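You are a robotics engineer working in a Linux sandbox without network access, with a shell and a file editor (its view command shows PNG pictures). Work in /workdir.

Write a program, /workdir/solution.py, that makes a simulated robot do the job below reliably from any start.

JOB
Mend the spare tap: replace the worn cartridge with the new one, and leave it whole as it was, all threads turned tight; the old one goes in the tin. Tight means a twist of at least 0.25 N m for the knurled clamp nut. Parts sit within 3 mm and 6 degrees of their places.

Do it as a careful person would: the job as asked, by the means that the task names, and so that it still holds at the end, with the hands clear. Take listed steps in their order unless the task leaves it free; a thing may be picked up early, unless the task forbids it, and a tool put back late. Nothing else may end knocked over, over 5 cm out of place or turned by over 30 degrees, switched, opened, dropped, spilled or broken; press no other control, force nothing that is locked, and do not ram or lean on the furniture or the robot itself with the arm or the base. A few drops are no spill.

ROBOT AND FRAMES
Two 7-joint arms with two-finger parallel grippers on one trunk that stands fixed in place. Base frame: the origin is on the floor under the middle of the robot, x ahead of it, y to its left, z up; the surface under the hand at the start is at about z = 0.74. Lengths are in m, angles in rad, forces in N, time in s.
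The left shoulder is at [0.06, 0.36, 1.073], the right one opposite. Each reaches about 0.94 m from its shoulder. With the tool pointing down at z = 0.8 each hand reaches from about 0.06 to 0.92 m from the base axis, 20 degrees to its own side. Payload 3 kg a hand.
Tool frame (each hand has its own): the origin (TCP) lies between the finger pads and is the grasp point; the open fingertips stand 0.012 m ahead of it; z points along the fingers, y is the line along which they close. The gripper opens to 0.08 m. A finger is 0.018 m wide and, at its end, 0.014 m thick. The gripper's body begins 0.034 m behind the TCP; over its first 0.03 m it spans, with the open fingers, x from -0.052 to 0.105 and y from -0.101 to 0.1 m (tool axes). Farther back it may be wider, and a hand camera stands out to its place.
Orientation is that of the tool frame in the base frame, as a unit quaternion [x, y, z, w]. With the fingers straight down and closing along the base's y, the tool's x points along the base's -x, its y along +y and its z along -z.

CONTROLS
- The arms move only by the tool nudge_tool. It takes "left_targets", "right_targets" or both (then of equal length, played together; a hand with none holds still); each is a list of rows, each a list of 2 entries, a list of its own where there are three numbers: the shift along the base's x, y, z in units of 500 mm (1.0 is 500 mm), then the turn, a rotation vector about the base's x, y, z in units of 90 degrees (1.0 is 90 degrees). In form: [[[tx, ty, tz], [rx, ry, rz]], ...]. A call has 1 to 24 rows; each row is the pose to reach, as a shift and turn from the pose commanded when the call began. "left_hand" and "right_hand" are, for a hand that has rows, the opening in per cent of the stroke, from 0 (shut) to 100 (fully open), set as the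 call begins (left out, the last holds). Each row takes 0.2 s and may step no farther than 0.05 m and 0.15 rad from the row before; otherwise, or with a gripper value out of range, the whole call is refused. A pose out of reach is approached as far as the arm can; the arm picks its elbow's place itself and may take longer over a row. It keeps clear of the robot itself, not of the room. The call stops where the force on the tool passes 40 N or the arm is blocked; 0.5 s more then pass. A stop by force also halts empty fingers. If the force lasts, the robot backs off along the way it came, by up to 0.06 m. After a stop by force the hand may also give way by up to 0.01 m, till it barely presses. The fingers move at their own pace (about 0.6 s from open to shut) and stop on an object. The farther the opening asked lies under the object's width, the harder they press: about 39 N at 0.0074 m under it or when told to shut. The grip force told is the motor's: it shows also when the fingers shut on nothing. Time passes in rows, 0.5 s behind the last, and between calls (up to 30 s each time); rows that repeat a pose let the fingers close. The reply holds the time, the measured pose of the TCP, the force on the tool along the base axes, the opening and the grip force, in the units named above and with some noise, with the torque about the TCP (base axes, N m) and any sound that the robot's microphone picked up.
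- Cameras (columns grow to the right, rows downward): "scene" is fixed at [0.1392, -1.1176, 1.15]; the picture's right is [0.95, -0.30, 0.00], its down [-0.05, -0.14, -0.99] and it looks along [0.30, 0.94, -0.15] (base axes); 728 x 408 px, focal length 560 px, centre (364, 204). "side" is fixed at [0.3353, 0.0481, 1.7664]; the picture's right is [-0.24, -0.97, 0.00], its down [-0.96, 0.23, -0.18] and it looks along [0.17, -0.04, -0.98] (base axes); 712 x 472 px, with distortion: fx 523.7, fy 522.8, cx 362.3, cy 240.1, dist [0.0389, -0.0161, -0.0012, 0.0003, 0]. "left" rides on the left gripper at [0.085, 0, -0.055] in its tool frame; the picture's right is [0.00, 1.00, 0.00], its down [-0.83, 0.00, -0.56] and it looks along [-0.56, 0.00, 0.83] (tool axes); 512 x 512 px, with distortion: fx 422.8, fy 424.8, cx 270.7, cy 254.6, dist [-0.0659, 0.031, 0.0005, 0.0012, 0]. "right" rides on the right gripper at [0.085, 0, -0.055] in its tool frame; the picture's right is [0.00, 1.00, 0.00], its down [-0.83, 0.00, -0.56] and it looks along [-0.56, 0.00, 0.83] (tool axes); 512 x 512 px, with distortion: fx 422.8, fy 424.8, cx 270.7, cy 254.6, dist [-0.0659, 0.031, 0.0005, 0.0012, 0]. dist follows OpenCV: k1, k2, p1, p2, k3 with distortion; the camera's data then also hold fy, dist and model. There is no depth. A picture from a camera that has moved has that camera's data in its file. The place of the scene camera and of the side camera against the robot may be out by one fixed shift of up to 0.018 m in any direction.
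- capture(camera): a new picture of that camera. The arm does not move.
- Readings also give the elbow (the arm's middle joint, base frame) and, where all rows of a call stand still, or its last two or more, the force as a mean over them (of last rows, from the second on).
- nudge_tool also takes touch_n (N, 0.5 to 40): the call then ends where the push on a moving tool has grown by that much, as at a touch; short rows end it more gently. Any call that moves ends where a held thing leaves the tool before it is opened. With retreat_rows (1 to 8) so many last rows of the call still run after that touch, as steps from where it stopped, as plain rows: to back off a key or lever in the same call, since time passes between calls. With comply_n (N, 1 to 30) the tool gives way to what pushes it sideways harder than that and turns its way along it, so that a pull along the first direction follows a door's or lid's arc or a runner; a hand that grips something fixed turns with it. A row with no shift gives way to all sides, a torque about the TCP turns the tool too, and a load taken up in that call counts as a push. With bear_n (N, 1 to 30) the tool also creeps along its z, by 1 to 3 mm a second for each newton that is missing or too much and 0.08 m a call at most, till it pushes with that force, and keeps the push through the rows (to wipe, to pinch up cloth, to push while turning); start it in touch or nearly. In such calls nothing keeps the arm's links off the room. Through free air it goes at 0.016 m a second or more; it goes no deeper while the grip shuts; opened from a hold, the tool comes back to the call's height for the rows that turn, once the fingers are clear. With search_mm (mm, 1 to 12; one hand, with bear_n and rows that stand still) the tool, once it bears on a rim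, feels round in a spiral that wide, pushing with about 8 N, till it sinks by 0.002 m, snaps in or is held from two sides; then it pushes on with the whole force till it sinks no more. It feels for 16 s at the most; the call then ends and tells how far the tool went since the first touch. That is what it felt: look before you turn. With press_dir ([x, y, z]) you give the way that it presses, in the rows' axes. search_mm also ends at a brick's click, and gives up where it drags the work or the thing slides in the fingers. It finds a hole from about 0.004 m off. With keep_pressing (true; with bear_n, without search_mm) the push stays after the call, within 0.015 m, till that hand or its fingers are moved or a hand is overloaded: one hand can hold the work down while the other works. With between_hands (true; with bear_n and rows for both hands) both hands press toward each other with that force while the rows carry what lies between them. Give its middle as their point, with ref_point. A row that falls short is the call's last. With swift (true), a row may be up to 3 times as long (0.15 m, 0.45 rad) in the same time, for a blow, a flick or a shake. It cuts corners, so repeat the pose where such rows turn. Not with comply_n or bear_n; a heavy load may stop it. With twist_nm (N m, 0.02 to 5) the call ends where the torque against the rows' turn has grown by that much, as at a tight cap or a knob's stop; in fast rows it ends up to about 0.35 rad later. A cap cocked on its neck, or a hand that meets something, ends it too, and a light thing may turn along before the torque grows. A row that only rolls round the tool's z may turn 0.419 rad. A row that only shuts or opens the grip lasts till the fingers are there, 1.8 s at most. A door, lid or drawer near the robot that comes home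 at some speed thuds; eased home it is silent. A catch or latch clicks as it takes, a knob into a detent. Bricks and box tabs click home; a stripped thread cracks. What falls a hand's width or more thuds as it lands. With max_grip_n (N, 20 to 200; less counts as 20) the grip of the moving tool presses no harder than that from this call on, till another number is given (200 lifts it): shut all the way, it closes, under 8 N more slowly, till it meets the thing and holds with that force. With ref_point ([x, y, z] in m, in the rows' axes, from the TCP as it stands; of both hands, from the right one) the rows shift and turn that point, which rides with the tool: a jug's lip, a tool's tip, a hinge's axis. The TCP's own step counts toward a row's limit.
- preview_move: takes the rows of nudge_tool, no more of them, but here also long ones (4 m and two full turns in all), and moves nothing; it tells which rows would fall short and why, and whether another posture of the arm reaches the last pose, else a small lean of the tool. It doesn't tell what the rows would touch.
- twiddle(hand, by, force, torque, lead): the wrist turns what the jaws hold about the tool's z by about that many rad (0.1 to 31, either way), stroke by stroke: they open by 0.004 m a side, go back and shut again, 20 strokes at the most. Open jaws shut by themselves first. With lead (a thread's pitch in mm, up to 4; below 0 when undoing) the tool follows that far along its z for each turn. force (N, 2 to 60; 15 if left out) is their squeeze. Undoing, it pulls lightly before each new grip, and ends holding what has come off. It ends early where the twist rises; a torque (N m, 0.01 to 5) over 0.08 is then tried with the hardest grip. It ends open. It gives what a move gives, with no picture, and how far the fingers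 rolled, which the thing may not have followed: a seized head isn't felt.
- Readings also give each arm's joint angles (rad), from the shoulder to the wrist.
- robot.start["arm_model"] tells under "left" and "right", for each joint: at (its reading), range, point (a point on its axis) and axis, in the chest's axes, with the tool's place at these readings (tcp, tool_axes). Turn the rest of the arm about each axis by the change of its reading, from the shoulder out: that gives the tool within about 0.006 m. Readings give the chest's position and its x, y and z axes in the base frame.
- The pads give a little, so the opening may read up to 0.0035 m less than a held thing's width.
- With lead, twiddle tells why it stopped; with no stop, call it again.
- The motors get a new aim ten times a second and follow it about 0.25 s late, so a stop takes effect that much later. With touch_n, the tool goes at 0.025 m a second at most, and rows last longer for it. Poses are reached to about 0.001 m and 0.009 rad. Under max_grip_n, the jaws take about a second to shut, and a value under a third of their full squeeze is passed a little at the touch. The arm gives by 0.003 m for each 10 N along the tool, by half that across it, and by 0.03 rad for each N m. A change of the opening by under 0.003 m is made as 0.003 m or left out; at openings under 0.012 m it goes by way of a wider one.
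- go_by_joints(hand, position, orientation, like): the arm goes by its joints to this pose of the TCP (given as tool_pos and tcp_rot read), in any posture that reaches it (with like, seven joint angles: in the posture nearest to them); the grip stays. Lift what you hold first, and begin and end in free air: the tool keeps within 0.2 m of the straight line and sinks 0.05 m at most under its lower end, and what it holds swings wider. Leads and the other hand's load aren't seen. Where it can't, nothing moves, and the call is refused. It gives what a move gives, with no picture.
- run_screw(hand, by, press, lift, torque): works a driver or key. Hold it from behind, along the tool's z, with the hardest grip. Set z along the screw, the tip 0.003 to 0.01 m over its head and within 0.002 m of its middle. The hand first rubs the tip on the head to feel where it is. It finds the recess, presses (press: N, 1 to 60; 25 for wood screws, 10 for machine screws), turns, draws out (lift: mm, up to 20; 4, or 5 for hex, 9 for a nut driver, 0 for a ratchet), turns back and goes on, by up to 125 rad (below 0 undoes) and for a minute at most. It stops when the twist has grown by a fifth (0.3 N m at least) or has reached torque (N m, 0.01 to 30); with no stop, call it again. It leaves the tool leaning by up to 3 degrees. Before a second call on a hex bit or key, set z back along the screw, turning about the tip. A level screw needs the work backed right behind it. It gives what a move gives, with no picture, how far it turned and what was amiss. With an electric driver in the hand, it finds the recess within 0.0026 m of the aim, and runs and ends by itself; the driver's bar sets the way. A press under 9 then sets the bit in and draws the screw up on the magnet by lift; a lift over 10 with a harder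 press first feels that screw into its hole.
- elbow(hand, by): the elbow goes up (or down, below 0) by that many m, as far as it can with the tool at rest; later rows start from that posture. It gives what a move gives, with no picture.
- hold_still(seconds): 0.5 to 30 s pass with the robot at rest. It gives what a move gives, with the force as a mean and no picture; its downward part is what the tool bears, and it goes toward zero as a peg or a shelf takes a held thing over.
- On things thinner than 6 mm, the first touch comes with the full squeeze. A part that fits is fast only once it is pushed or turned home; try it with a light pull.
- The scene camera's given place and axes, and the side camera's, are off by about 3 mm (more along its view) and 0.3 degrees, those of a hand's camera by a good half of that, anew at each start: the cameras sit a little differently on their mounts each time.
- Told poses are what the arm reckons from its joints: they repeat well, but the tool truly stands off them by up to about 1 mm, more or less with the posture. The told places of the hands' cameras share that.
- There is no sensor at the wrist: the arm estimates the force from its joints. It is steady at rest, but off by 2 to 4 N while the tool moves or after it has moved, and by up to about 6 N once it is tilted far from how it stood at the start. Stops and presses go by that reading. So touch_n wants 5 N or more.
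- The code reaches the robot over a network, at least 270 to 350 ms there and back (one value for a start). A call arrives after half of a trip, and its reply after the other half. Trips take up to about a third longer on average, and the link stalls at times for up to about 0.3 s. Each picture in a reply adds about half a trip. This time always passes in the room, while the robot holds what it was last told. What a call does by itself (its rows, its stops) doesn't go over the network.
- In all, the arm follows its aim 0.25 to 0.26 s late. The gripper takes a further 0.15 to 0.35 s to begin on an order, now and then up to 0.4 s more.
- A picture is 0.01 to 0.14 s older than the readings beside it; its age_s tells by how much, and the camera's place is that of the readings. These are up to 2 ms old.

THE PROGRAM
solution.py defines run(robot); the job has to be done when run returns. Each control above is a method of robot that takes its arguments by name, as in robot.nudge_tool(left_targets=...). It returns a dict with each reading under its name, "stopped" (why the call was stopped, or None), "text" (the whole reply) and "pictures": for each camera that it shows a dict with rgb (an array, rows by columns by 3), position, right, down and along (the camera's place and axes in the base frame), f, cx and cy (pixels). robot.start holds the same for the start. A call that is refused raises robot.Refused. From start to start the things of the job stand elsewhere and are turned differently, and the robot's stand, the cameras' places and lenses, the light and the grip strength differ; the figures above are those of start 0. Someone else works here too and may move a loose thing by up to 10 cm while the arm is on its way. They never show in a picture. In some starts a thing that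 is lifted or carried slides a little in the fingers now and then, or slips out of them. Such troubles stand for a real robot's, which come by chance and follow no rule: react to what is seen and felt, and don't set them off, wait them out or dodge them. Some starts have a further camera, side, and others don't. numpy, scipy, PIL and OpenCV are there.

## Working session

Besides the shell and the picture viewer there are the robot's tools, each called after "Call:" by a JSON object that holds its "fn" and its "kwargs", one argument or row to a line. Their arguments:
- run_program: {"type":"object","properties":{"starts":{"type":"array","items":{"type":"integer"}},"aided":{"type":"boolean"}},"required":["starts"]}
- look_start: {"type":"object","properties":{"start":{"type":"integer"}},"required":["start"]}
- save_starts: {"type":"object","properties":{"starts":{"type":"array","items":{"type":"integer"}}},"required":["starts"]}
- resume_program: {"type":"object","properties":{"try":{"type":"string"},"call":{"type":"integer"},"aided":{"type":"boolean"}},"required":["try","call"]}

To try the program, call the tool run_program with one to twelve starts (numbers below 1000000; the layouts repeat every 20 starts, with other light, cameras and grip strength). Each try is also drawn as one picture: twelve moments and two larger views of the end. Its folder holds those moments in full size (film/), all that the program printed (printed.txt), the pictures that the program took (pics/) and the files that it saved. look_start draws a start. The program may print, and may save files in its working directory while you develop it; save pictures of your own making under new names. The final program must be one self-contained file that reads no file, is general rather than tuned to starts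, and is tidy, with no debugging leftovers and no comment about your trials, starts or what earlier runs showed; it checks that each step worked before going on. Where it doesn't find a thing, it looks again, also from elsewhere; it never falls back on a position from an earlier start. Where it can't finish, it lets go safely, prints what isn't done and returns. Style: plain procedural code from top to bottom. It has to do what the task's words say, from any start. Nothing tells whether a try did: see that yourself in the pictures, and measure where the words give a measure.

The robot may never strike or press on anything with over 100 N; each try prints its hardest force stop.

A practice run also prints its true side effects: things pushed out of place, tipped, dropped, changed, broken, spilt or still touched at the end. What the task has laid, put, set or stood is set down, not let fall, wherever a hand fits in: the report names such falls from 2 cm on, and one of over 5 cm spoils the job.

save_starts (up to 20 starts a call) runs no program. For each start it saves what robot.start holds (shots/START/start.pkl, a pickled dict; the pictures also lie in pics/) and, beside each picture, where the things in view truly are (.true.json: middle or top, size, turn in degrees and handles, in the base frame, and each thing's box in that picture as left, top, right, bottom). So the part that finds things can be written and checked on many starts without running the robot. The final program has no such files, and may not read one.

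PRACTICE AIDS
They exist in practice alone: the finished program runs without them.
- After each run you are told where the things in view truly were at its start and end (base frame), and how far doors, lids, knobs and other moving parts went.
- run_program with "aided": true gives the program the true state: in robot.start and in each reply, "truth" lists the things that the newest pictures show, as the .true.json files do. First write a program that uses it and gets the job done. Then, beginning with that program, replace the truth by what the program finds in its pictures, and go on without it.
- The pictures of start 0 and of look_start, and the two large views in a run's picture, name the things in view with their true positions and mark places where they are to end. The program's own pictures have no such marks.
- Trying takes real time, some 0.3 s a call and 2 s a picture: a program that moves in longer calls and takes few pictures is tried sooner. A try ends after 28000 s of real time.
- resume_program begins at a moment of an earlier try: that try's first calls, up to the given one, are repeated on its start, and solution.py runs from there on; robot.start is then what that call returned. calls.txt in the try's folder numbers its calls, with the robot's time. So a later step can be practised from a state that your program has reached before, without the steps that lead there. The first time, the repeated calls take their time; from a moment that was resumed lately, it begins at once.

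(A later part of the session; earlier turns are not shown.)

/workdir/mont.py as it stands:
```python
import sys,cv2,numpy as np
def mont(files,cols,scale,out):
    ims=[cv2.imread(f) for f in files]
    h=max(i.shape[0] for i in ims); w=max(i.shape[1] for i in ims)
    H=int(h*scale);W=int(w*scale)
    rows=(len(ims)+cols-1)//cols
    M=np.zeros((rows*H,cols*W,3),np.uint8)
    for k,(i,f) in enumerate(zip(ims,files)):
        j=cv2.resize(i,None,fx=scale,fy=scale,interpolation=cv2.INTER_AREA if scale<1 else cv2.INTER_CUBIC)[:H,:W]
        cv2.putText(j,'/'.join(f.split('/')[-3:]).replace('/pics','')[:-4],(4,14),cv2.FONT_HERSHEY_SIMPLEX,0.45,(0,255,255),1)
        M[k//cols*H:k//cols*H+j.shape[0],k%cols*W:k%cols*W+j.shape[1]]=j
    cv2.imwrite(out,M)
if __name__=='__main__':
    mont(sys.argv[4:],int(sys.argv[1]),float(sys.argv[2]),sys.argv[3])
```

View /tmp/m2.png

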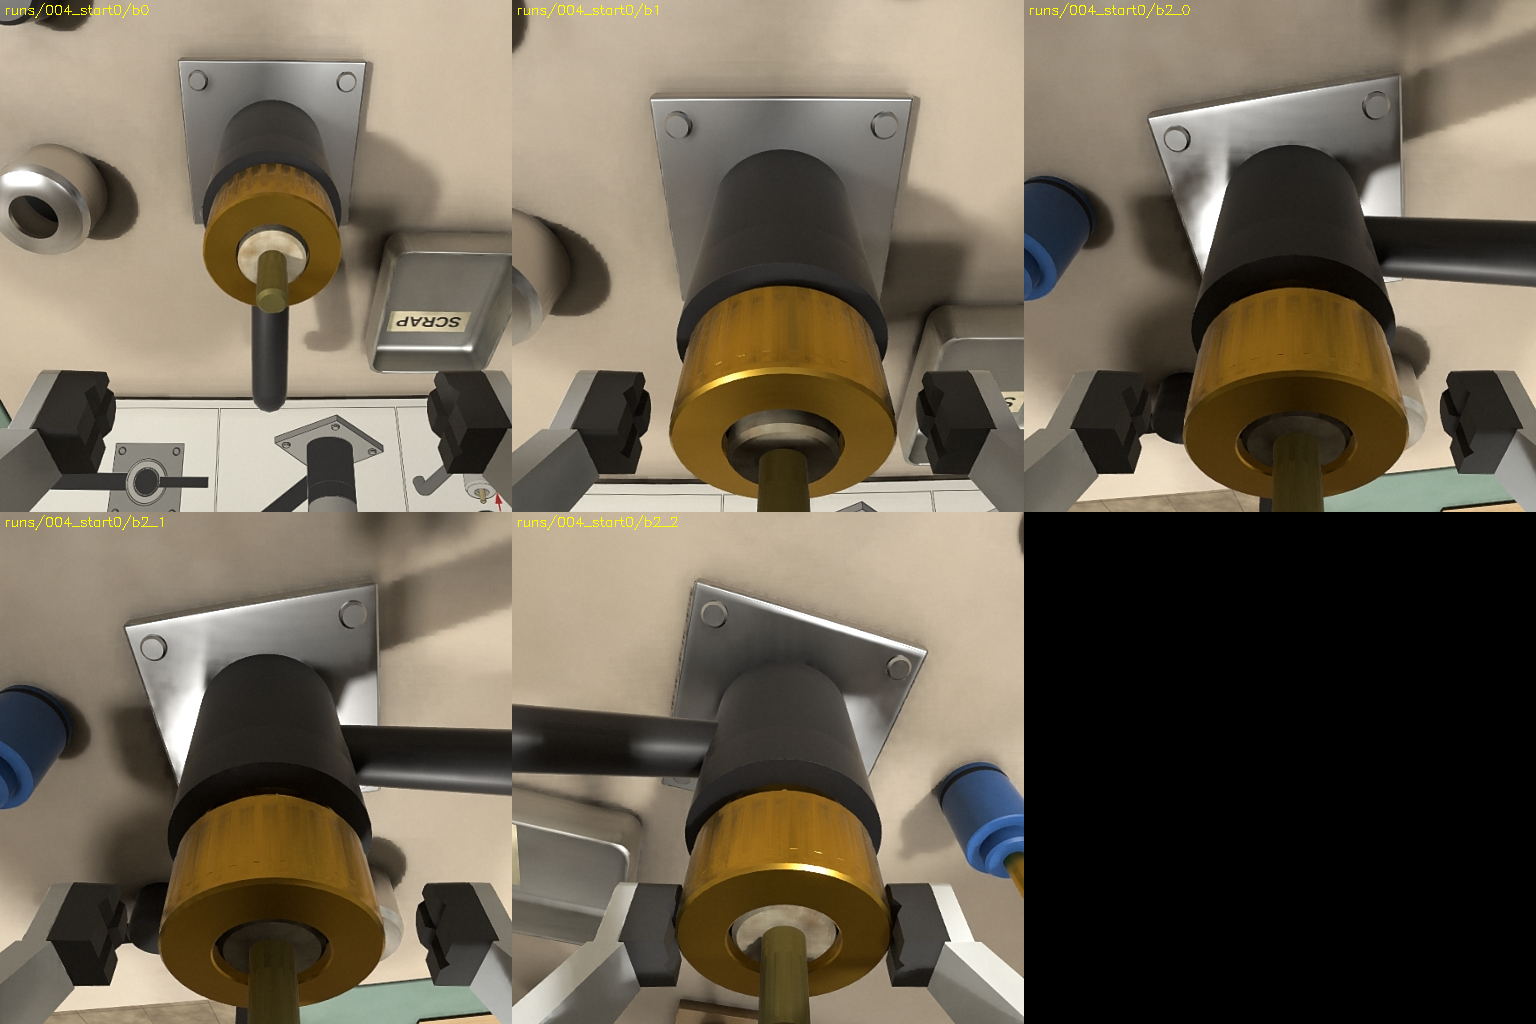

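View /workdir/runs/004_start0/film.png

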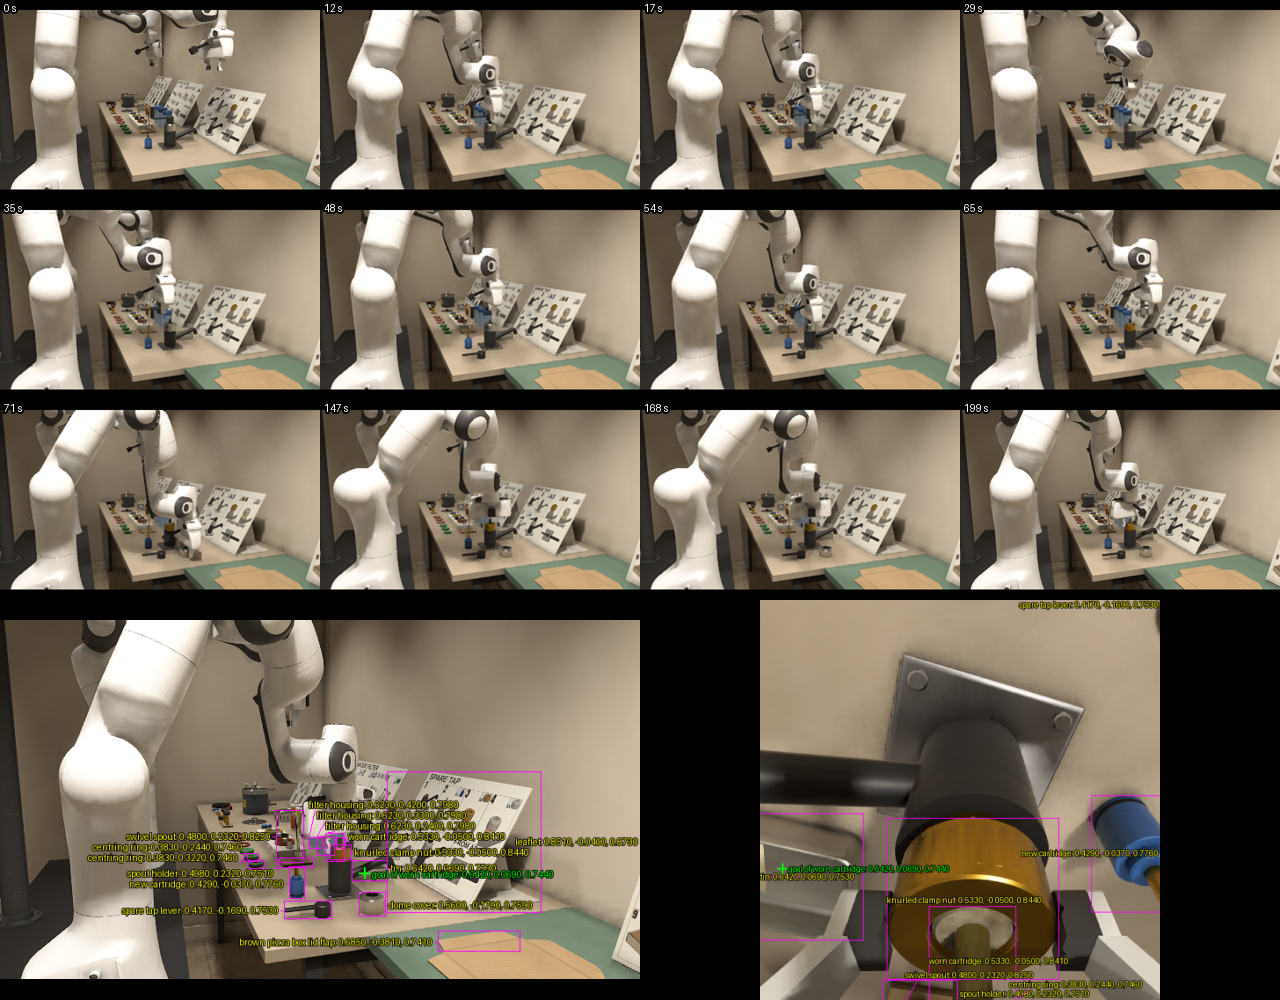

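```bash
cd /workdir; cat > dev/base1.py <<'E'
import numpy as np, cv2, json, pickle
from scipy.spatial.transform import Rotation as Rot

DOWN = Rot.from_quat([0, 1, 0, 0])
S = {}
CMD = {}
Z = np.array([0, 0, 1.0])

def pose(hand):
    r = S['r']
    return np.array(r[hand + '_tool_pos']), Rot.from_quat(r[hand + '_tcp_rot'])

def begin(robot):
    S['r'] = robot.start
    for h in ('left', 'right'): CMD[h] = pose(h)

def yawed(deg, pitch=0):
    return Rot.from_euler('z', deg, degrees=True) * Rot.from_euler('y', -pitch, degrees=True) * DOWN

def show(tag, hand):
    r = S['r']; p, q = pose(hand)
    e = (q * DOWN.inv()).as_euler('xyz', degrees=True)
    print(tag, 't=%.1f' % r['time_s'], np.round(p, 4), 'err', np.round(1000 * (p - CMD[hand][0]), 1), np.round(e, 1), 'F', r[hand + '_force'], 'T', r[hand + '_ft_torque'], 'w', r[hand + '_grip_width'], 'g', r[hand + '_grasp_force'], 'j7', r[hand + '_joint angles'][6])
    extra = [l for l in r['text'].split('\n') if not l.startswith(('left_', 'right_', 'time_s', 'chest')) and 'joints allow' not in l]
    if extra: print('     ', ' | '.join(extra))

def play(robot, hand, rows, grip=None, tag='', **kw):
    """rows: (shift, rotvec) from the commanded pose"""
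    a = {hand + '_targets': [[list(np.array(d) / 0.5), list(np.array(w) / (np.pi / 2))] for d, w in rows]}
    if grip is not None: a[hand + '_hand'] = grip
    S['r'] = robot.nudge_tool(**a, **kw)
    if S['r']['stopped'] or 'bear_n' in kw or 'comply_n' in kw:
        CMD[hand] = pose(hand)
    else:
        p, q = CMD[hand]
        CMD[hand] = (p + rows[-1][0], Rot.from_rotvec(rows[-1][1]) * q)
    show(tag, hand)
    return S['r']

def move(robot, hand, p=None, q=None, grip=None, step=0.04, astep=0.13, hold=0, tag='move', **kw):
    p0, q0 = CMD[hand]
    p = p0 if p is None else np.array(p, float)
    q = q0 if q is None else q
    d = p - p0; rv = (q * q0.inv()).as_rotvec()
    n = max(1, int(np.ceil(max(np.linalg.norm(d) / step, np.linalg.norm(rv) / astep))))
    done = 0
    while done < n:
        k = min(24 - hold, n - done)
        rows = [(d * (i + 1) / n, rv * (i + 1) / n) for i in range(k)]
        done += k
        if done == n: rows += [rows[-1]] * hold
        play(robot, hand, rows, grip, tag, **kw)
        if S['r']['stopped']: break
    return S['r']

def spin(robot, hand, ang, dz=0, astep=0.4, grip=None, tag='spin', hold=0, **kw):
    n = int(np.ceil(abs(ang) / astep))
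    rows = [(Z * dz * (i + 1) / n, Z * ang * (i + 1) / n) for i in range(n)]
    return play(robot, hand, rows + [rows[-1]] * hold, grip, tag, **kw)

def snap(robot, cam, name, only=('cartridge', 'dome', 'lever', 'nut', 'tap')):
    r = robot.capture(camera=cam)
    p = r['pictures'][cam]
    pickle.dump(p, open(name + '.pkl', 'wb'))
    cv2.imwrite(name + '.png', p['rgb'][:, :, ::-1])
    if 'truth' in r:
        for t in r['truth']:
            if any(w in t['name'] for w in only): print('   truth', t['name'], t['centre'], 'yaw', t['yaw'], 'tilt', t['tilt'], t['foot_top_z'])
    return p

def view(robot, hand, target, dist, yaw, pitch):
    q = yawed(yaw, pitch)
    along = q.apply([-0.56, 0, 0.828])
    cam = np.array(target) - dist * along
    move(robot, hand, cam - q.apply([0.085, 0, -0.055]), q, tag='view')
E
cat dev/base1.py > solution.py; cat >> solution.py <<'E'

def run(robot):
    begin(robot)
    h = 'right'
    T = np.array([0.533, -0.05, 0])
    move(robot, h, T + 0.847 * Z, yawed(0))
    spin(robot, h, -0.8)
    A = 4.0
    for i in range(10):
        move(robot, h, grip=0, hold=0, tag='shut')
        if i == 0:
            for k in range(4): spin(robot, h, 0.05, astep=0.02, hold=2, tag='break')
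            spin(robot, h, A - 0.2, dz=A / 6.283 * 0.0015, hold=2)
        else:
            spin(robot, h, A, dz=A / 6.283 * 0.0015, hold=2)
        p, q = CMD[h]
        move(robot, h, p + 0.004 * Z, step=0.002, hold=2, tag='pull')
        snap(robot, h, 'c%d' % i, only=('nut',))
        if S['r'][h + '_force'][2] > -6: break
        move(robot, h, p, tag='back')
        move(robot, h, grip=75, tag='open')
        spin(robot, h, -A)
    move(robot, h, T + 0.93 * Z, step=0.005)
    snap(robot, h, 'c_up')
E
```

```text
(no output)
```

Call:
{"fn": "resume_program", "kwargs": {
  "try": "004_start0",
  "call": 49,
  "aided": true
}}

```text
start 0: the program ran to its end; ended at 151 s after 40 calls; force stops 0; side effects: st nut is still touched; picture: runs/005_start0/film.png
truly, at the start (base frame, m): new cartridge middle [0.429, -0.037, 0.776], turned -151.0 degrees; dome cover middle [0.533, -0.05, 0.842], turned -90.0 degrees; spare tap lever middle [0.5, -0.05, 0.876], turned -90.0 degrees; scrap tray top [0.642, 0.069, 0.744], turned -91.0 degrees; swivel spout middle [0.48, 0.232, 0.825], turned -90.0 degrees; filter housing middle [0.623, 0.24, 0.798], turned -90.0 degrees; filter housing middle [0.623, 0.33, 0.798], turned -90.0 degrees; spout holder middle [0.498, 0.232, 0.751], turned -90.0 degrees; filter housing middle [0.623, 0.42, 0.798], turned -90.0 degrees; brown pizza box lid flap middle [0.685, -0.381, 0.741], turned to 0.0 degrees (shut 90.0, open 0.0); leaflet middle [0.851, -0.04, 0.873], turned -89.0 degrees; centring ring middle [0.383, 0.244, 0.746], turned -90.0 degrees; tin middle [0.642, 0.069, 0.753], turned -91.0 degrees; centring ring middle [0.383, 0.322, 0.746], turned -90.0 degrees
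truly, at the end (base frame, m): new cartridge middle [0.429, -0.037, 0.776], turned -151.0 degrees; knurled clamp nut middle [0.532, -0.05, 0.922], turned -24.0 degrees; dome cover middle [0.56, -0.179, 0.759], turned -90.0 degrees; spare tap lever middle [0.417, -0.169, 0.753], turned -91.0 degrees; worn cartridge middle [0.533, -0.05, 0.841], turned -90.0 degrees; scrap tray top [0.642, 0.069, 0.744], turned -91.0 degrees; tin middle [0.642, 0.069, 0.753], turned -91.0 degrees; swivel spout middle [0.48, 0.232, 0.825], turned -90.0 degrees; leaflet middle [0.851, -0.04, 0.873], turned -89.0 degrees; filter housing middle [0.623, 0.24, 0.798], turned -90.0 degrees; spout holder middle [0.498, 0.232, 0.751], turned -90.0 degrees; filter housing middle [0.623, 0.33, 0.798], turned -90.0 degrees; centring ring middle [0.383, 0.244, 0.746], turned -90.0 degrees; filter housing middle [0.623, 0.42, 0.798], turned -90.0 degrees; brown pizza box lid flap middle [0.685, -0.381, 0.741], turned to 0.0 degrees (shut 90.0, open 0.0); centring ring middle [0.383, 0.322, 0.746], turned -90.0 degrees
truly, parts that move: brown pizza box lid flap turns from 90 (shut) to 0 (open) degrees: 0 at the start, 0 to 0 on the way, 0 at the end; brown pizza box left lid wing turns from 90 (shut) to 0 (open) degrees: 0 at the start, 0 to 0 on the way, 0 at the end; brown pizza box lid turns from 90 (shut) to 0 (open) degrees: 0 at the start, 0 to 0 on the way, 0 at the end; brown pizza box right lid wing turns from 90 (shut) to 0 (open) degrees: 0 at the start, 0 to 0 on the way, 0 at the end
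335 -0.0501  0.8503] err [ 0.5 -0.1  0.4] [  -0.2    0.4 -176.4] F [3.5, -2.7, -0.3] T [0.08, 0.12, -0.07] w 0.0485 g 38.9 j7 -2.087
open t=123.7 [ 0.5326 -0.0497  0.8506] err [-0.4  0.3  0.7] [  -0.2    0.3 -176.9] F [1.4, 0.6, -0.3] T [-0.1, 0.05, -0.14] w 0.0605 g 0.1 j7 -2.077
spin t=126.5 [ 0.5332 -0.0502  0.8507] err [ 0.2 -0.2  0.8] [ -0.5   0.3 -46.3] F [0.4, 0.8, -0.8] T [-0.06, 0.02, -0.02] w 0.0605 g 0.1 j7 1.506
shut t=128.4 [ 0.5331 -0.0501  0.8503] err [ 0.1 -0.1  0.4] [ -0.4   0.3 -45.9] F [0.0, -0.6, -2.2] T [-0.05, 0.04, 0.02] w 0.0485 g 38.6 j7 1.501
spin t=131.7 [ 0.5331 -0.0501  0.8513] err [ 0.1 -0.1  0.5] [  -0.2    0.4 -176.6] F [1.0, -1.2, -2.2] T [0.02, 0.08, -0.09] w 0.0485 g 39.1 j7 -2.091
pull t=133.5 [ 0.5331 -0.0502  0.8513] err [ 0.1 -0.2 -3.5] [  -0.2    0.4 -176.6] F [3.3, 0.8, -12.5] T [0.07, 0.0, -0.06] w 0.0485 g 38.9 j7 -2.091
   truth knurled clamp nut [0.533, -0.05, 0.843] yaw 107.0 tilt 0 [0.83, 0.855]
back t=135.0 [ 0.5331 -0.0501  0.8513] err [ 0.1 -0.1  0.5] [  -0.2    0.4 -176.6] F [0.7, -1.9, -2.0] T [0.02, 0.06, -0.07] w 0.0485 g 38.9 j7 -2.091
open t=136.4 [ 0.5332 -0.0502  0.8513] err [ 0.2 -0.2  0.5] [  -0.2    0.4 -176.6] F [1.0, -1.7, -2.0] T [0.03, 0.02, -0.11] w 0.0605 g 0.1 j7 -2.091
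spin t=139.2 [ 0.533  -0.05    0.8514] err [0.  0.  0.6] [ -0.1   0.5 -46.4] F [2.4, -1.8, -0.9] T [0.25, 0.19, -0.07] w 0.0605 g 0.1 j7 1.504
shut t=141.1 [ 0.5329 -0.05    0.8512] err [-0.1  0.   0.4] [ -0.2   0.3 -45.9] F [1.5, -0.8, -1.4] T [0.14, 0.16, -0.01] w 0.049 g 39.7 j7 1.497
spin t=144.3 [ 0.533  -0.0502  0.8519] err [ 0.  -0.2  0.1] [-1.000e-01  2.000e-01 -1.768e+02] F [0.4, 0.5, -1.3] T [-0.06, 0.19, -0.02] w 0.049 g 38.3 j7 -2.089
pull t=146.1 [ 0.5331 -0.0501  0.856 ] err [ 0.1 -0.1  0.2] [-1.000e-01  2.000e-01 -1.768e+02] F [0.6, -1.5, -2.8] T [0.19, 0.16, 0.08] w 0.049 g 38.8 j7 -2.093
   truth knurled clamp nut [0.533, -0.05, 0.847] yaw -24.0 tilt 0 [0.835, 0.86]
move t=150.4 [ 0.5329 -0.0502  0.9306] err [-0.1 -0.2  0.6] [-1.000e-01  2.000e-01 -1.769e+02] F [0.9, 0.5, -2.0] T [-0.18, 0.32, -0.18] w 0.049 g 38.9 j7 -2.189
   truth new cartridge [0.429, -0.037, 0.776] yaw -151.0 tilt 0 [0.74, 0.812]
   truth knurled clamp nut [0.532, -0.05, 0.922] yaw -24.0 tilt 0 [0.909, 0.935]
   truth dome cover [0.56, -0.179, 0.759] yaw -90.0 tilt 0 [0.74, 0.777]
   truth spare tap lever [0.417, -0.169, 0.753] yaw -91.0 tilt 0 [0.74, 0.766]
   truth worn cartridge [0.533, -0.05, 0.841] yaw -90.0 tilt 0 [0.805, 0.877]
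```

```bash
cd /workdir; d=runs/005_start0; grep -E "^(break|pull|   truth knur|      )" $d/printed.txt | cut -c1-200 ; grep -E "^(spin|shut)" $d/printed.txt | head -6; tail -3 $d/calls.txt
cat dev/base1.py > solution.py; cat >> solution.py <<'E'

def run(robot):
    begin(robot)
    h = 'right'
    T = np.array([0.533, -0.05, 0])
    spin(robot, h, -3.2)
    move(robot, h, [0.48, -0.24, 0.93], yawed(0))
    move(robot, h, [0.48, -0.24, 0.775], yawed(0))
    move(robot, h, [0.48, -0.24, 0.755], yawed(0), step=0.002, touch_n=6, tag='set')
    move(robot, h, grip=100, hold=3, tag='open')
    move(robot, h, [0.48, -0.24, 0.95], yawed(0))
    view(robot, h, [0.533, -0.05, 0.84], 0.16, 0, 0); snap(robot, h, 'd0')
    move(robot, h, T + 0.92 * Z, yawed(0), grip=60)
    move(robot, h, T + 0.866 * Z, yawed(0), step=0.02, hold=2)
    move(robot, h, grip=0, tag='shut')
    snap(robot, h, 'd1', only=('worn',))
    for i in range(8):
        move(robot, h, CMD[h][0] + 0.003 * Z, step=0.0015, hold=2, tag='pull')
    snap(robot, h, 'd2', only=('worn',))
    move(robot, h, T + 0.96 * Z, step=0.01)
    snap(robot, h, 'd3', only=('worn',))
    move(robot, h, [0.5, -0.10, 1.0], Rot.from_euler('x', 85, degrees=True) * yawed(0))
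    p, q = pose(h)
    view(robot, 'left', p + [0, 0.06, 0], 0.17, -90, 35)
    snap(robot, 'left', 'd4', only=('worn',))
    move(robot, 'left', [0.5, 0.28, 1.15], yawed(0))
    move(robot, h, [0.55, -0.3, 1.0], yawed(0))
    view(robot, 'left', T + 0.83 * Z, 0.17, 0, -30)
    snap(robot, 'left', 'd5', only=('worn',))
E
```

```text
break t=85.1 [ 0.5331 -0.05    0.8473] err [0.1 0.  0.3] [ -0.1   0.3 -43.2] F [1.0, -0.3, 0.3] T [-0.46, 0.41, -0.16] w 0.049 g 38.8 j7 1.466
break t=86.9 [ 0.5331 -0.05    0.8473] err [0.1 0.  0.3] [ -0.1   0.3 -40.2] F [0.2, -0.3, -1.7] T [0.27, -0.32, -0.11] w 0.049 g 38.7 j7 1.421
break t=88.7 [ 0.5331 -0.05    0.8473] err [0.1 0.  0.3] [ -0.1   0.3 -37.6] F [1.7, 0.4, -1.6] T [-0.14, -0.15, -0.12] w 0.049 g 38.9 j7 1.377
break t=90.5 [ 0.5331 -0.05    0.8473] err [0.1 0.  0.3] [ -0.1   0.3 -34.4] F [1.2, 1.7, -1.0] T [0.25, -0.29, -0.08] w 0.049 g 38.6 j7 1.328
pull t=95.5 [ 0.5332 -0.0499  0.8482] err [ 0.2  0.1 -3.8] [-1.000e-01 -1.000e-01 -1.768e+02] F [1.2, 0.6, -11.9] T [-0.17, 0.04, -0.03] w 0.049 g 39.1 j7 -2.084
   truth knurled clamp nut [0.533, -0.05, 0.84] yaw 139.0 tilt 0 [0.827, 0.852]
pull t=108.1 [ 0.5331 -0.0501  0.8495] err [ 0.1 -0.1 -3.4] [-1.000e-01  2.000e-01 -1.768e+02] F [4.3, 2.0, -13.6] T [0.22, 0.04, -0.08] w 0.049 g 38.6 j7 -2.082
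   truth knurled clamp nut [0.533, -0.05, 0.841] yaw 8.0 tilt 0 [0.828, 0.853]
pull t=120.8 [ 0.5335 -0.0501  0.8503] err [ 0.5 -0.1 -3.6] [  -0.2    0.4 -176.4] F [5.5, -0.2, -10.5] T [0.08, 0.0, -0.07] w 0.0485 g 38.7 j7 -2.086
   truth knurled clamp nut [0.533, -0.05, 0.842] yaw -122.0 tilt 0 [0.829, 0.854]
pull t=133.5 [ 0.5331 -0.0502  0.8513] err [ 0.1 -0.2 -3.5] [  -0.2    0.4 -176.6] F [3.3, 0.8, -12.5] T [0.07, 0.0, -0.06] w 0.0485 g 38.9 j7 -2.091
   truth knurled clamp nut [0.533, -0.05, 0.843] yaw 107.0 tilt 0 [0.83, 0.855]
pull t=146.1 [ 0.5331 -0.0501  0.856 ] err [ 0.1 -0.1  0.2] [-1.000e-01  2.000e-01 -1.768e+02] F [0.6, -1.5, -2.8] T [0.19, 0.16, 0.08] w 0.049 g 38.8 j7 -2.093
   truth knurled clamp nut [0.533, -0.05, 0.847] yaw -24.0 tilt 0 [0.835, 0.86]
   truth knurled clamp nut [0.532, -0.05, 0.922] yaw -24.0 tilt 0 [0.909, 0.935]
spin t=81.2 [ 0.5334 -0.05    0.8472] err [0.4 0.  0.2] [ -0.1   0.3 -46.3] F [2.0, -0.9, 0.4] T [0.04, 0.31, 0.04] w 0.068 g 0.0 j7 1.517
shut t=83.3 [ 0.5331 -0.05    0.8473] err [0.1 0.  0.3] [ -0.2   0.3 -45.9] F [0.5, -0.2, 2.1] T [-0.12, 0.12, 0.08] w 0.049 g 39.0 j7 1.51
spin t=93.7 [ 0.5332 -0.0499  0.8482] err [0.2 0.1 0.2] [   0.     0.  -176.8] F [-0.5, 0.2, -2.0] T [-0.38, -0.02, 0.0] w 0.049 g 38.8 j7 -2.082
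spin t=101.2 [ 0.5332 -0.05    0.8484] err [0.2 0.  0.4] [ -0.1   0.3 -46.2] F [1.3, -2.1, -1.2] T [0.33, 0.33, -0.01] w 0.06 g 0.1 j7 1.501
shut t=103.2 [ 0.5332 -0.05    0.8483] err [0.2 0.  0.3] [ -0.3   0.1 -45.9] F [1.6, -2.5, 1.9] T [0.14, 0.62, -0.13] w 0.049 g 38.9 j7 1.501
spin t=106.3 [ 0.5331 -0.05    0.8494] err [0.1 0.  0.5] [  -0.2    0.2 -176.7] F [2.0, -1.1, -1.9] T [0.51, 0.13, -0.12] w 0.049 g 38.9 j7 -2.084
87 146.4 s capture
88 150.4 s nudge_tool
89 150.7 s capture
```

Call:
{"fn": "resume_program", "kwargs": {
  "try": "005_start0",
  "call": 89,
  "aided": true
}}

```text
start 0: the program ran to its end; ended at 208 s after 30 calls; force stops 0; side effects: st worn is still touched; picture: runs/006_start0/film.png
truly, at the start (base frame, m): new cartridge middle [0.429, -0.037, 0.776], turned -151.0 degrees; dome cover middle [0.533, -0.05, 0.842], turned -90.0 degrees; spare tap lever middle [0.5, -0.05, 0.876], turned -90.0 degrees; scrap tray top [0.642, 0.069, 0.744], turned -91.0 degrees; swivel spout middle [0.48, 0.232, 0.825], turned -90.0 degrees; filter housing middle [0.623, 0.24, 0.798], turned -90.0 degrees; filter housing middle [0.623, 0.33, 0.798], turned -90.0 degrees; spout holder middle [0.498, 0.232, 0.751], turned -90.0 degrees; filter housing middle [0.623, 0.42, 0.798], turned -90.0 degrees; brown pizza box lid flap middle [0.685, -0.381, 0.741], turned to 0.0 degrees (shut 90.0, open 0.0); leaflet middle [0.851, -0.04, 0.873], turned -89.0 degrees; centring ring middle [0.383, 0.244, 0.746], turned -90.0 degrees; tin middle [0.642, 0.069, 0.753], turned -91.0 degrees; centring ring middle [0.383, 0.322, 0.746], turned -90.0 degrees
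truly, at the end (base frame, m): new cartridge middle [0.429, -0.037, 0.776], turned -151.0 degrees; knurled clamp nut middle [0.48, -0.24, 0.753], turned 153.0 degrees; dome cover middle [0.56, -0.179, 0.759], turned -90.0 degrees; spare tap lever middle [0.417, -0.169, 0.753], turned -91.0 degrees; worn cartridge middle [0.549, -0.3, 0.973], turned -90.0 degrees; scrap tray top [0.642, 0.069, 0.744], turned -91.0 degrees; tin middle [0.642, 0.069, 0.753], turned -91.0 degrees; leaflet middle [0.851, -0.04, 0.873], turned -89.0 degrees; swivel spout middle [0.48, 0.232, 0.825], turned -90.0 degrees; brown pizza box lid flap middle [0.685, -0.381, 0.741], turned to 0.0 degrees (shut 90.0, open 0.0); filter housing middle [0.623, 0.24, 0.798], turned -90.0 degrees; brown pizza box left lid wing middle [0.579, -0.49, 0.741], turned to 0.0 degrees (shut 90.0, open 0.0); spout holder middle [0.498, 0.232, 0.751], turned -90.0 degrees; brown pizza box lid middle [0.685, -0.493, 0.741], turned to 0.0 degrees (shut 90.0, open 0.0); centring ring middle [0.383, 0.244, 0.746], turned -90.0 degrees; filter housing middle [0.623, 0.33, 0.798], turned -90.0 degrees
truly, parts that move: brown pizza box lid flap turns from 90 (shut) to 0 (open) degrees: 0 at the start, 0 to 0 on the way, 0 at the end; brown pizza box left lid wing turns from 90 (shut) to 0 (open) degrees: 0 at the start, 0 to 0 on the way, 0 at the end; brown pizza box lid turns from 90 (shut) to 0 (open) degrees: 0 at the start, 0 to 0 on the way, 0 at the end; brown pizza box left back ear turns from 90 (shut) to 0 (open) degrees: 0 at the start, 0 to 0 on the way, 0 at the end; brown pizza box right lid wing turns from 90 (shut) to 0 (open) degrees: 0 at the start, 0 to 0 on the way, 0 at the end
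 t=172.2 [ 0.534  -0.0493  0.8681] err [1.  0.7 2.1] [ 0.1 -0.   0.3] F [0.1, -3.1, 5.3] T [0.14, 0.2, -0.02] w 0.0092 g 39.0 j7 0.822
   truth worn cartridge [0.532, -0.049, 0.841] yaw -90.0 tilt 0 [0.805, 0.877]
pull t=174.5 [ 0.5339 -0.0502  0.8689] err [ 0.9 -0.2 -0.1] [0.1 0.1 0.3] F [1.6, -1.8, -1.5] T [0.15, 0.16, 0.03] w 0.0092 g 39.3 j7 0.82
pull t=176.3 [ 0.5341 -0.0502  0.8714] err [ 1.1 -0.2 -0.6] [0.1 0.1 0.3] F [2.0, -1.5, -1.3] T [0.15, 0.25, -0.04] w 0.0092 g 38.7 j7 0.817
pull t=178.1 [ 0.534  -0.05    0.8745] err [ 1.   0.  -0.5] [0.1 0.1 0.3] F [2.7, -0.2, -1.3] T [-0.05, 0.29, -0.2] w 0.0092 g 39.0 j7 0.812
pull t=179.9 [ 0.5339 -0.0501  0.8776] err [ 0.9 -0.1 -0.4] [0.1 0.1 0.3] F [2.1, -1.1, -1.1] T [0.15, 0.32, -0.23] w 0.0092 g 39.3 j7 0.808
pull t=181.7 [ 0.534  -0.0501  0.8811] err [ 1.  -0.1  0.1] [0.1 0.1 0.3] F [1.7, -1.3, -1.1] T [0.27, 0.21, -0.23] w 0.0092 g 38.7 j7 0.803
pull t=183.5 [ 0.5341 -0.0499  0.8839] err [ 1.1  0.1 -0.1] [0.1 0.1 0.3] F [1.2, -1.6, -1.5] T [0.3, 0.11, -0.3] w 0.0092 g 39.2 j7 0.799
pull t=185.3 [ 0.5338 -0.05    0.8868] err [ 0.8  0.  -0.2] [0.1 0.1 0.3] F [2.0, -0.2, -4.0] T [0.06, 0.21, -0.35] w 0.0092 g 39.0 j7 0.796
pull t=187.1 [ 0.5339 -0.05    0.8899] err [ 0.9  0.  -0.1] [0.1 0.1 0.3] F [1.2, -1.1, -2.0] T [0.07, 0.15, -0.3] w 0.0092 g 39.4 j7 0.792
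   truth worn cartridge [0.532, -0.05, 0.863] yaw -90.0 tilt 0 [0.826, 0.899]
move t=189.8 [ 0.5332 -0.0503  0.96  ] err [ 0.2 -0.3  0. ] [0.1 0.1 0.3] F [1.5, -0.9, -4.0] T [-0.01, 0.12, 0.0] w 0.0092 g 38.7 j7 0.71
   truth worn cartridge [0.532, -0.05, 0.933] yaw -90.0 tilt 0 [0.897, 0.969]
move t=193.4 [ 0.5006 -0.1005  1.0011] err [ 0.6 -0.5  1.1] [85.2 -0.5 -0.1] F [0.7, 2.5, -1.6] T [0.4, 0.02, -0.13] w 0.0092 g 39.3 j7 -1.028
view t=196.8 [0.5005 0.0172 1.0661] err [-0.1  0.2  0.6] [ -0.2 -35.1 -89.8] F [-0.9, 1.7, 1.4] T [-0.32, -0.01, -0.06] w 0.08 g 0.1 j7 -1.546
   truth worn cartridge [0.499, -0.073, 0.998] yaw -91.0 tilt 85 [0.977, 1.018]
move t=200.7 [0.4999 0.2807 1.1503] err [-0.1  0.7  0.3] [-0.1 -0.1  0. ] F [-2.8, -0.3, -1.5] T [-0.09, -0.37, -0.12] w 0.08 g 0.0 j7 0.152
move t=204.0 [ 0.5514 -0.3003  1.    ] err [ 1.4 -0.3  0. ] [-0.  -0.1  0.3] F [0.9, 0.9, -1.0] T [-0.05, 0.27, 0.01] w 0.0092 g 39.2 j7 0.023
view t=207.0 [ 0.567  -0.0494  0.9096] err [-0.   0.6  0.2] [ 0.3 30.  -0. ] F [-0.3, 2.0, -0.6] T [-0.35, -0.04, 0.1] w 0.08 g 0.1 j7 0.616
   truth worn cartridge [0.549, -0.3, 0.973] yaw -90.0 tilt 0 [0.937, 1.009]
```

```bash
cd /workdir; d=runs/006_start0; head -14 $d/printed.txt | cut -c1-200 ;  python3 mont.py 2 1.4 /tmp/m2.png $d/d0.png $d/d1.png $d/d4.png $d/d5.png
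```

```text
spin t=153.4 [ 0.5333 -0.0497  0.9307] err [0.5 0.4 0.3] [-0.2  0.   0.3] F [2.5, -0.2, -1.4] T [-0.02, 0.33, 0.07] w 0.049 g 38.8 j7 0.747
move t=156.0 [ 0.4805 -0.239   0.9297] err [ 0.5  1.  -0.3] [-0.2 -0.  -0.2] F [1.3, 0.0, -1.8] T [0.0, 0.18, 0.12] w 0.049 g 38.5 j7 0.225
move t=158.3 [ 0.4806 -0.2394  0.7754] err [0.6 0.6 0.4] [-0.2 -0.  -0.2] F [1.7, -0.2, -1.8] T [-0.1, 0.28, -0.02] w 0.049 g 39.2 j7 0.628
set t=161.0 [ 0.4795 -0.2396  0.7611] err [0. 0. 0.] [-0.2 -0.  -0.2] F [1.5, -1.7, -0.9] T [0.2, 0.23, 0.2] w 0.049 g 39.1 j7 0.658
      stopped in row 9 (right hand): the force on the tool changed by as much as was asked; the commanded pose now lies on the row's line, as far along as the tool got
open t=163.0 [ 0.4795 -0.2397  0.7611] err [ 0.  -0.1  0. ] [-0.2 -0.  -0.2] F [1.1, -2.0, -0.3] T [0.15, 0.24, 0.18] w 0.08 g 0.0 j7 0.658
move t=164.8 [ 0.4798 -0.24    0.9502] err [-0.2  0.   0.2] [ 0.2 -0.   0.3] F [3.5, -0.1, -1.4] T [0.0, 0.34, 0.02] w 0.08 g 0.0 j7 0.173
view t=166.6 [ 0.5281 -0.0498  0.9172] err [-0.3  0.2 -0.3] [-0.1  0.2  0.2] F [2.5, 1.1, -0.6] T [-0.12, 0.33, 0.0] w 0.08 g 0.0 j7 0.766
   truth new cartridge [0.429, -0.037, 0.776] yaw -151.0 tilt 0 [0.74, 0.812]
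   truth knurled clamp nut [0.48, -0.24, 0.753] yaw 153.0 tilt 0 [0.74, 0.765]
   truth dome cover [0.56, -0.179, 0.759] yaw -90.0 tilt 0 [0.74, 0.777]
   truth spare tap lever [0.417, -0.169, 0.753] yaw -91.0 tilt 0 [0.74, 0.766]
   truth worn cartridge [0.533, -0.05, 0.841] yaw -90.0 tilt 0 [0.805, 0.877]
move t=168.6 [ 0.5334 -0.0503  0.92  ] err [ 0.4 -0.3  0. ] [0.1 0.1 0.3] F [0.1, 0.1, -1.2] T [0.05, 0.23, 0.01] w 0.048 g 0.1 j7 0.757
```

View /tmp/m2.png

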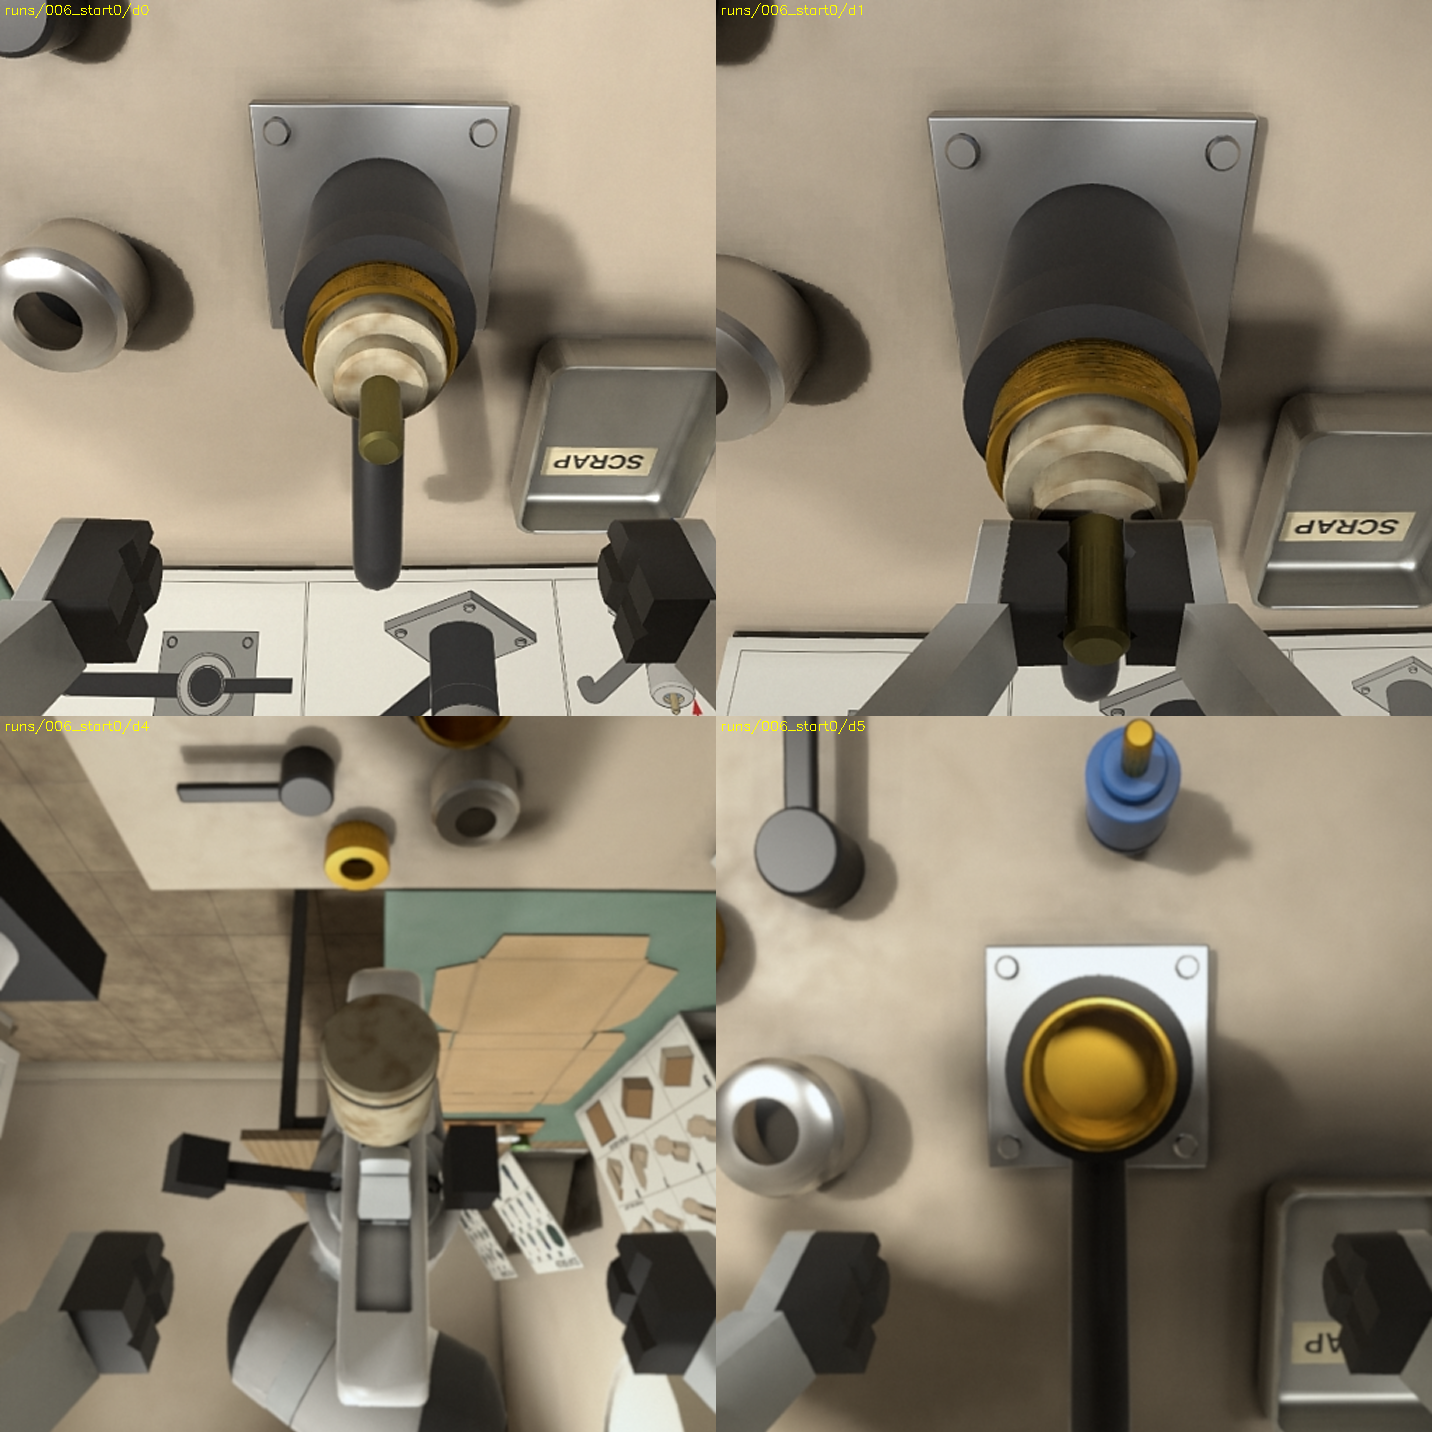

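```bash
cd /workdir; tail -2 runs/006_start0/calls.txt
cat dev/base1.py > solution.py; cat >> solution.py <<'E'

def run(robot):
    begin(robot)
    h = 'right'
    T = np.array([0.533, -0.05, 0])
    move(robot, 'left', [0.45, 0.28, 1.15], yawed(0))
    move(robot, h, [0.642, 0.069, 0.99], yawed(0))
    move(robot, h, [0.642, 0.069, 0.82], yawed(0))
    move(robot, h, [0.642, 0.069, 0.80], yawed(0), step=0.002, touch_n=6, tag='set')
    move(robot, h, grip=50, tag='open')
    move(robot, h, [0.642, 0.069, 0.93], yawed(0))
    N = np.array([0.429, -0.037, 0])
    move(robot, h, N + 0.93 * Z, yawed(0))
    move(robot, h, N + 0.805 * Z, yawed(0), step=0.02, hold=1)
    move(robot, h, grip=0, tag='shut')
    snap(robot, h, 'e0', only=('cartridge',))
    move(robot, h, N + 0.96 * Z, yawed(0))
    move(robot, h, T + 0.96 * Z, yawed(0))
    move(robot, h, T + 0.912 * Z, yawed(0), step=0.02, hold=1)
    snap(robot, h, 'e1', only=('new',))
    for i in range(4):
        move(robot, h, CMD[h][0] - 0.012 * Z, step=0.003, touch_n=8, hold=2, tag='insert')
        if S['r']['stopped']: break
    snap(robot, h, 'e2', only=('new',))
    move(robot, h, CMD[h][0] - 0.004 * Z, step=0.002, hold=2, tag='press')
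    move(robot, h, CMD[h][0] + 0.004 * Z, step=0.002, tag='ease')
    move(robot, h, grip=85, tag='open')
    snap(robot, h, 'e3', only=('new',))
    move(robot, h, T + 0.93 * Z, yawed(0))
    N = np.array([0.48, -0.24, 0])
    move(robot, h, N + 0.93 * Z, yawed(0))
    move(robot, h, N + 0.760 * Z, yawed(0), step=0.03, hold=1)
    move(robot, h, grip=0, tag='shut')
    move(robot, h, N + 0.93 * Z, yawed(0))
    move(robot, h, T + 0.93 * Z, yawed(0))
    spin(robot, h, 3.0)
    move(robot, h, T + 0.88 * Z, step=0.01, hold=1)
    snap(robot, h, 'e4', only=('nut',))
    move(robot, h, T + 0.845 * Z, step=0.003, touch_n=6, tag='onto')
    snap(robot, h, 'e5', only=('nut',))
E
```

```text
118 207.0 s nudge_tool
119 207.3 s capture
```

Call:
{"fn": "resume_program", "kwargs": {
  "try": "006_start0",
  "call": 119,
  "aided": true
}}

```text
start 0: the program ran to its end; ended at 269 s after 34 calls; force stops 0; side effects: st nut is still touched; picture: runs/007_start0/film.png
truly, at the start (base frame, m): new cartridge middle [0.429, -0.037, 0.776], turned -151.0 degrees; dome cover middle [0.533, -0.05, 0.842], turned -90.0 degrees; spare tap lever middle [0.5, -0.05, 0.876], turned -90.0 degrees; scrap tray top [0.642, 0.069, 0.744], turned -91.0 degrees; swivel spout middle [0.48, 0.232, 0.825], turned -90.0 degrees; filter housing middle [0.623, 0.24, 0.798], turned -90.0 degrees; filter housing middle [0.623, 0.33, 0.798], turned -90.0 degrees; spout holder middle [0.498, 0.232, 0.751], turned -90.0 degrees; filter housing middle [0.623, 0.42, 0.798], turned -90.0 degrees; brown pizza box lid flap middle [0.685, -0.381, 0.741], turned to 0.0 degrees (shut 90.0, open 0.0); leaflet middle [0.851, -0.04, 0.873], turned -89.0 degrees; centring ring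 middle [0.383, 0.244, 0.746], turned -90.0 degrees; tin middle [0.642, 0.069, 0.753], turned -91.0 degrees; centring ring middle [0.383, 0.322, 0.746], turned -90.0 degrees
truly, at the end (base frame, m): new cartridge middle [0.533, -0.05, 0.841], turned -151.0 degrees; knurled clamp nut middle [0.533, -0.05, 0.844], turned -35.0 degrees; dome cover middle [0.56, -0.179, 0.759], turned -90.0 degrees; spare tap lever middle [0.417, -0.169, 0.753], turned -91.0 degrees; worn cartridge middle [0.64, 0.069, 0.78], turned -91.0 degrees; scrap tray top [0.642, 0.069, 0.744], turned -91.0 degrees; tin middle [0.642, 0.069, 0.753], turned -91.0 degrees; swivel spout middle [0.48, 0.232, 0.825], turned -90.0 degrees; spout holder middle [0.498, 0.232, 0.751], turned -90.0 degrees; filter housing middle [0.623, 0.24, 0.798], turned -90.0 degrees; leaflet middle [0.851, -0.04, 0.873], turned -89.0 degrees; centring ring middle [0.383, 0.244, 0.746], turned -90.0 degrees; brown pizza box lid flap middle [0.685, -0.381, 0.741], turned to 0.0 degrees (shut 90.0, open 0.0); filter housing middle [0.623, 0.33, 0.798], turned -90.0 degrees; filter housing middle [0.623, 0.42, 0.798], turned -90.0 degrees; centring ring middle [0.383, 0.322, 0.746], turned -90.0 degrees
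truly, parts that move: brown pizza box lid flap turns from 90 (shut) to 0 (open) degrees: 0 at the start, 0 to 0 on the way, 0 at the end; brown pizza box left lid wing turns from 90 (shut) to 0 (open) degrees: 0 at the start, 0 to 0 on the way, 0 at the end; brown pizza box lid turns from 90 (shut) to 0 (open) degrees: 0 at the start, 0 to 0 on the way, 0 at the end; brown pizza box left back ear turns from 90 (shut) to 0 (open) degrees: 0 at the start, 0 to 0 on the way, 0 at the end; brown pizza box right lid wing turns from 90 (shut) to 0 (open) degrees: 0 at the start, 0 to 0 on the way, 0 at the end
28 -0.0506  0.8696] err [0. 0. 0.] [ 0.1 -0.3  0.2] F [2.1, 0.7, 0.4] T [0.01, 0.35, 0.18] w 0.0092 g 38.9 j7 1.0
      stopped in row 5 (right hand): the force on the tool changed by as much as was asked; the commanded pose now lies on the row's line, as far along as the tool got
   truth new cartridge [0.533, -0.05, 0.841] yaw -151.0 tilt 0 [0.805, 0.877]
press t=243.8 [ 0.533  -0.0504  0.8695] err [0.2 0.2 3.9] [-0.  -0.3  0.2] F [0.1, -0.8, 9.7] T [-0.07, 0.42, 0.2] w 0.0092 g 38.9 j7 1.0
ease t=245.2 [ 0.5331 -0.0504  0.8696] err [0.3 0.2 0. ] [ 0.1 -0.3  0.2] F [1.9, 0.5, 0.4] T [0.03, 0.31, 0.17] w 0.0092 g 38.8 j7 1.0
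open t=246.8 [ 0.5331 -0.0504  0.8696] err [0.3 0.2 0. ] [ 0.1 -0.3  0.2] F [2.2, 0.8, -0.1] T [0.01, 0.34, 0.2] w 0.0678 g 0.1 j7 1.0
   truth new cartridge [0.533, -0.05, 0.841] yaw -151.0 tilt 0 [0.805, 0.877]
move t=248.7 [ 0.5329 -0.0502  0.9292] err [-0.1 -0.2 -0.8] [-0.1  0.1 -0.3] F [1.2, -1.4, -1.4] T [0.21, 0.31, -0.11] w 0.0678 g 0.1 j7 0.913
move t=250.5 [ 0.4804 -0.2399  0.9299] err [ 0.4  0.1 -0.1] [ 0.1 -0.1 -0. ] F [1.3, -0.7, -0.3] T [0.02, 0.23, 0.05] w 0.0678 g 0.0 j7 0.054
move t=252.7 [ 0.4799 -0.2403  0.7594] err [-0.1 -0.3 -0.6] [-0.2  0.1 -0.1] F [0.0, -0.5, 0.0] T [0.16, 0.13, 0.09] w 0.0678 g 0.0 j7 0.941
shut t=254.7 [ 0.4799 -0.2404  0.7595] err [-0.1 -0.4 -0.5] [-0.2  0.1 -0.1] F [-0.3, -1.0, -0.3] T [0.21, 0.1, 0.05] w 0.049 g 38.5 j7 0.941
move t=256.6 [ 0.4798 -0.2395  0.9298] err [-0.2  0.5 -0.2] [-0.2  0.1 -0.1] F [0.6, -0.4, -4.4] T [-0.04, 0.35, -0.16] w 0.049 g 39.2 j7 0.037
move t=259.3 [ 0.5336 -0.0497  0.9307] err [0.6 0.3 0.7] [-0.2  0.1 -0.1] F [1.5, -0.8, -2.4] T [0.08, 0.27, -0.07] w 0.049 g 39.0 j7 0.923
spin t=261.8 [ 0.5334 -0.0503  0.9307] err [ 0.4 -0.3  0.7] [-2.000e-01  1.000e-01  1.714e+02] F [1.6, -2.2, -2.7] T [0.23, 0.2, 0.14] w 0.049 g 38.8 j7 -1.77
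move t=264.7 [ 0.5332 -0.0493  0.8802] err [0.2 0.7 0.2] [-2.00e-01  1.00e-01  1.72e+02] F [1.6, -0.9, -0.9] T [0.19, 0.09, 0.11] w 0.049 g 39.1 j7 -1.747
   truth knurled clamp nut [0.534, -0.049, 0.873] yaw -35.0 tilt 0 [0.861, 0.886]
onto t=268.4 [ 0.5325 -0.05    0.8506] err [0. 0. 0.] [-2.000e-01  1.000e-01  1.719e+02] F [1.5, -0.5, -0.2] T [0.04, 0.21, 0.16] w 0.049 g 38.9 j7 -1.723
      stopped in row 12 (right hand): the force on the tool changed by as much as was asked; the commanded pose now lies on the row's line, as far along as the tool got
   truth knurled clamp nut [0.533, -0.05, 0.844] yaw -35.0 tilt 0 [0.831, 0.856]
```

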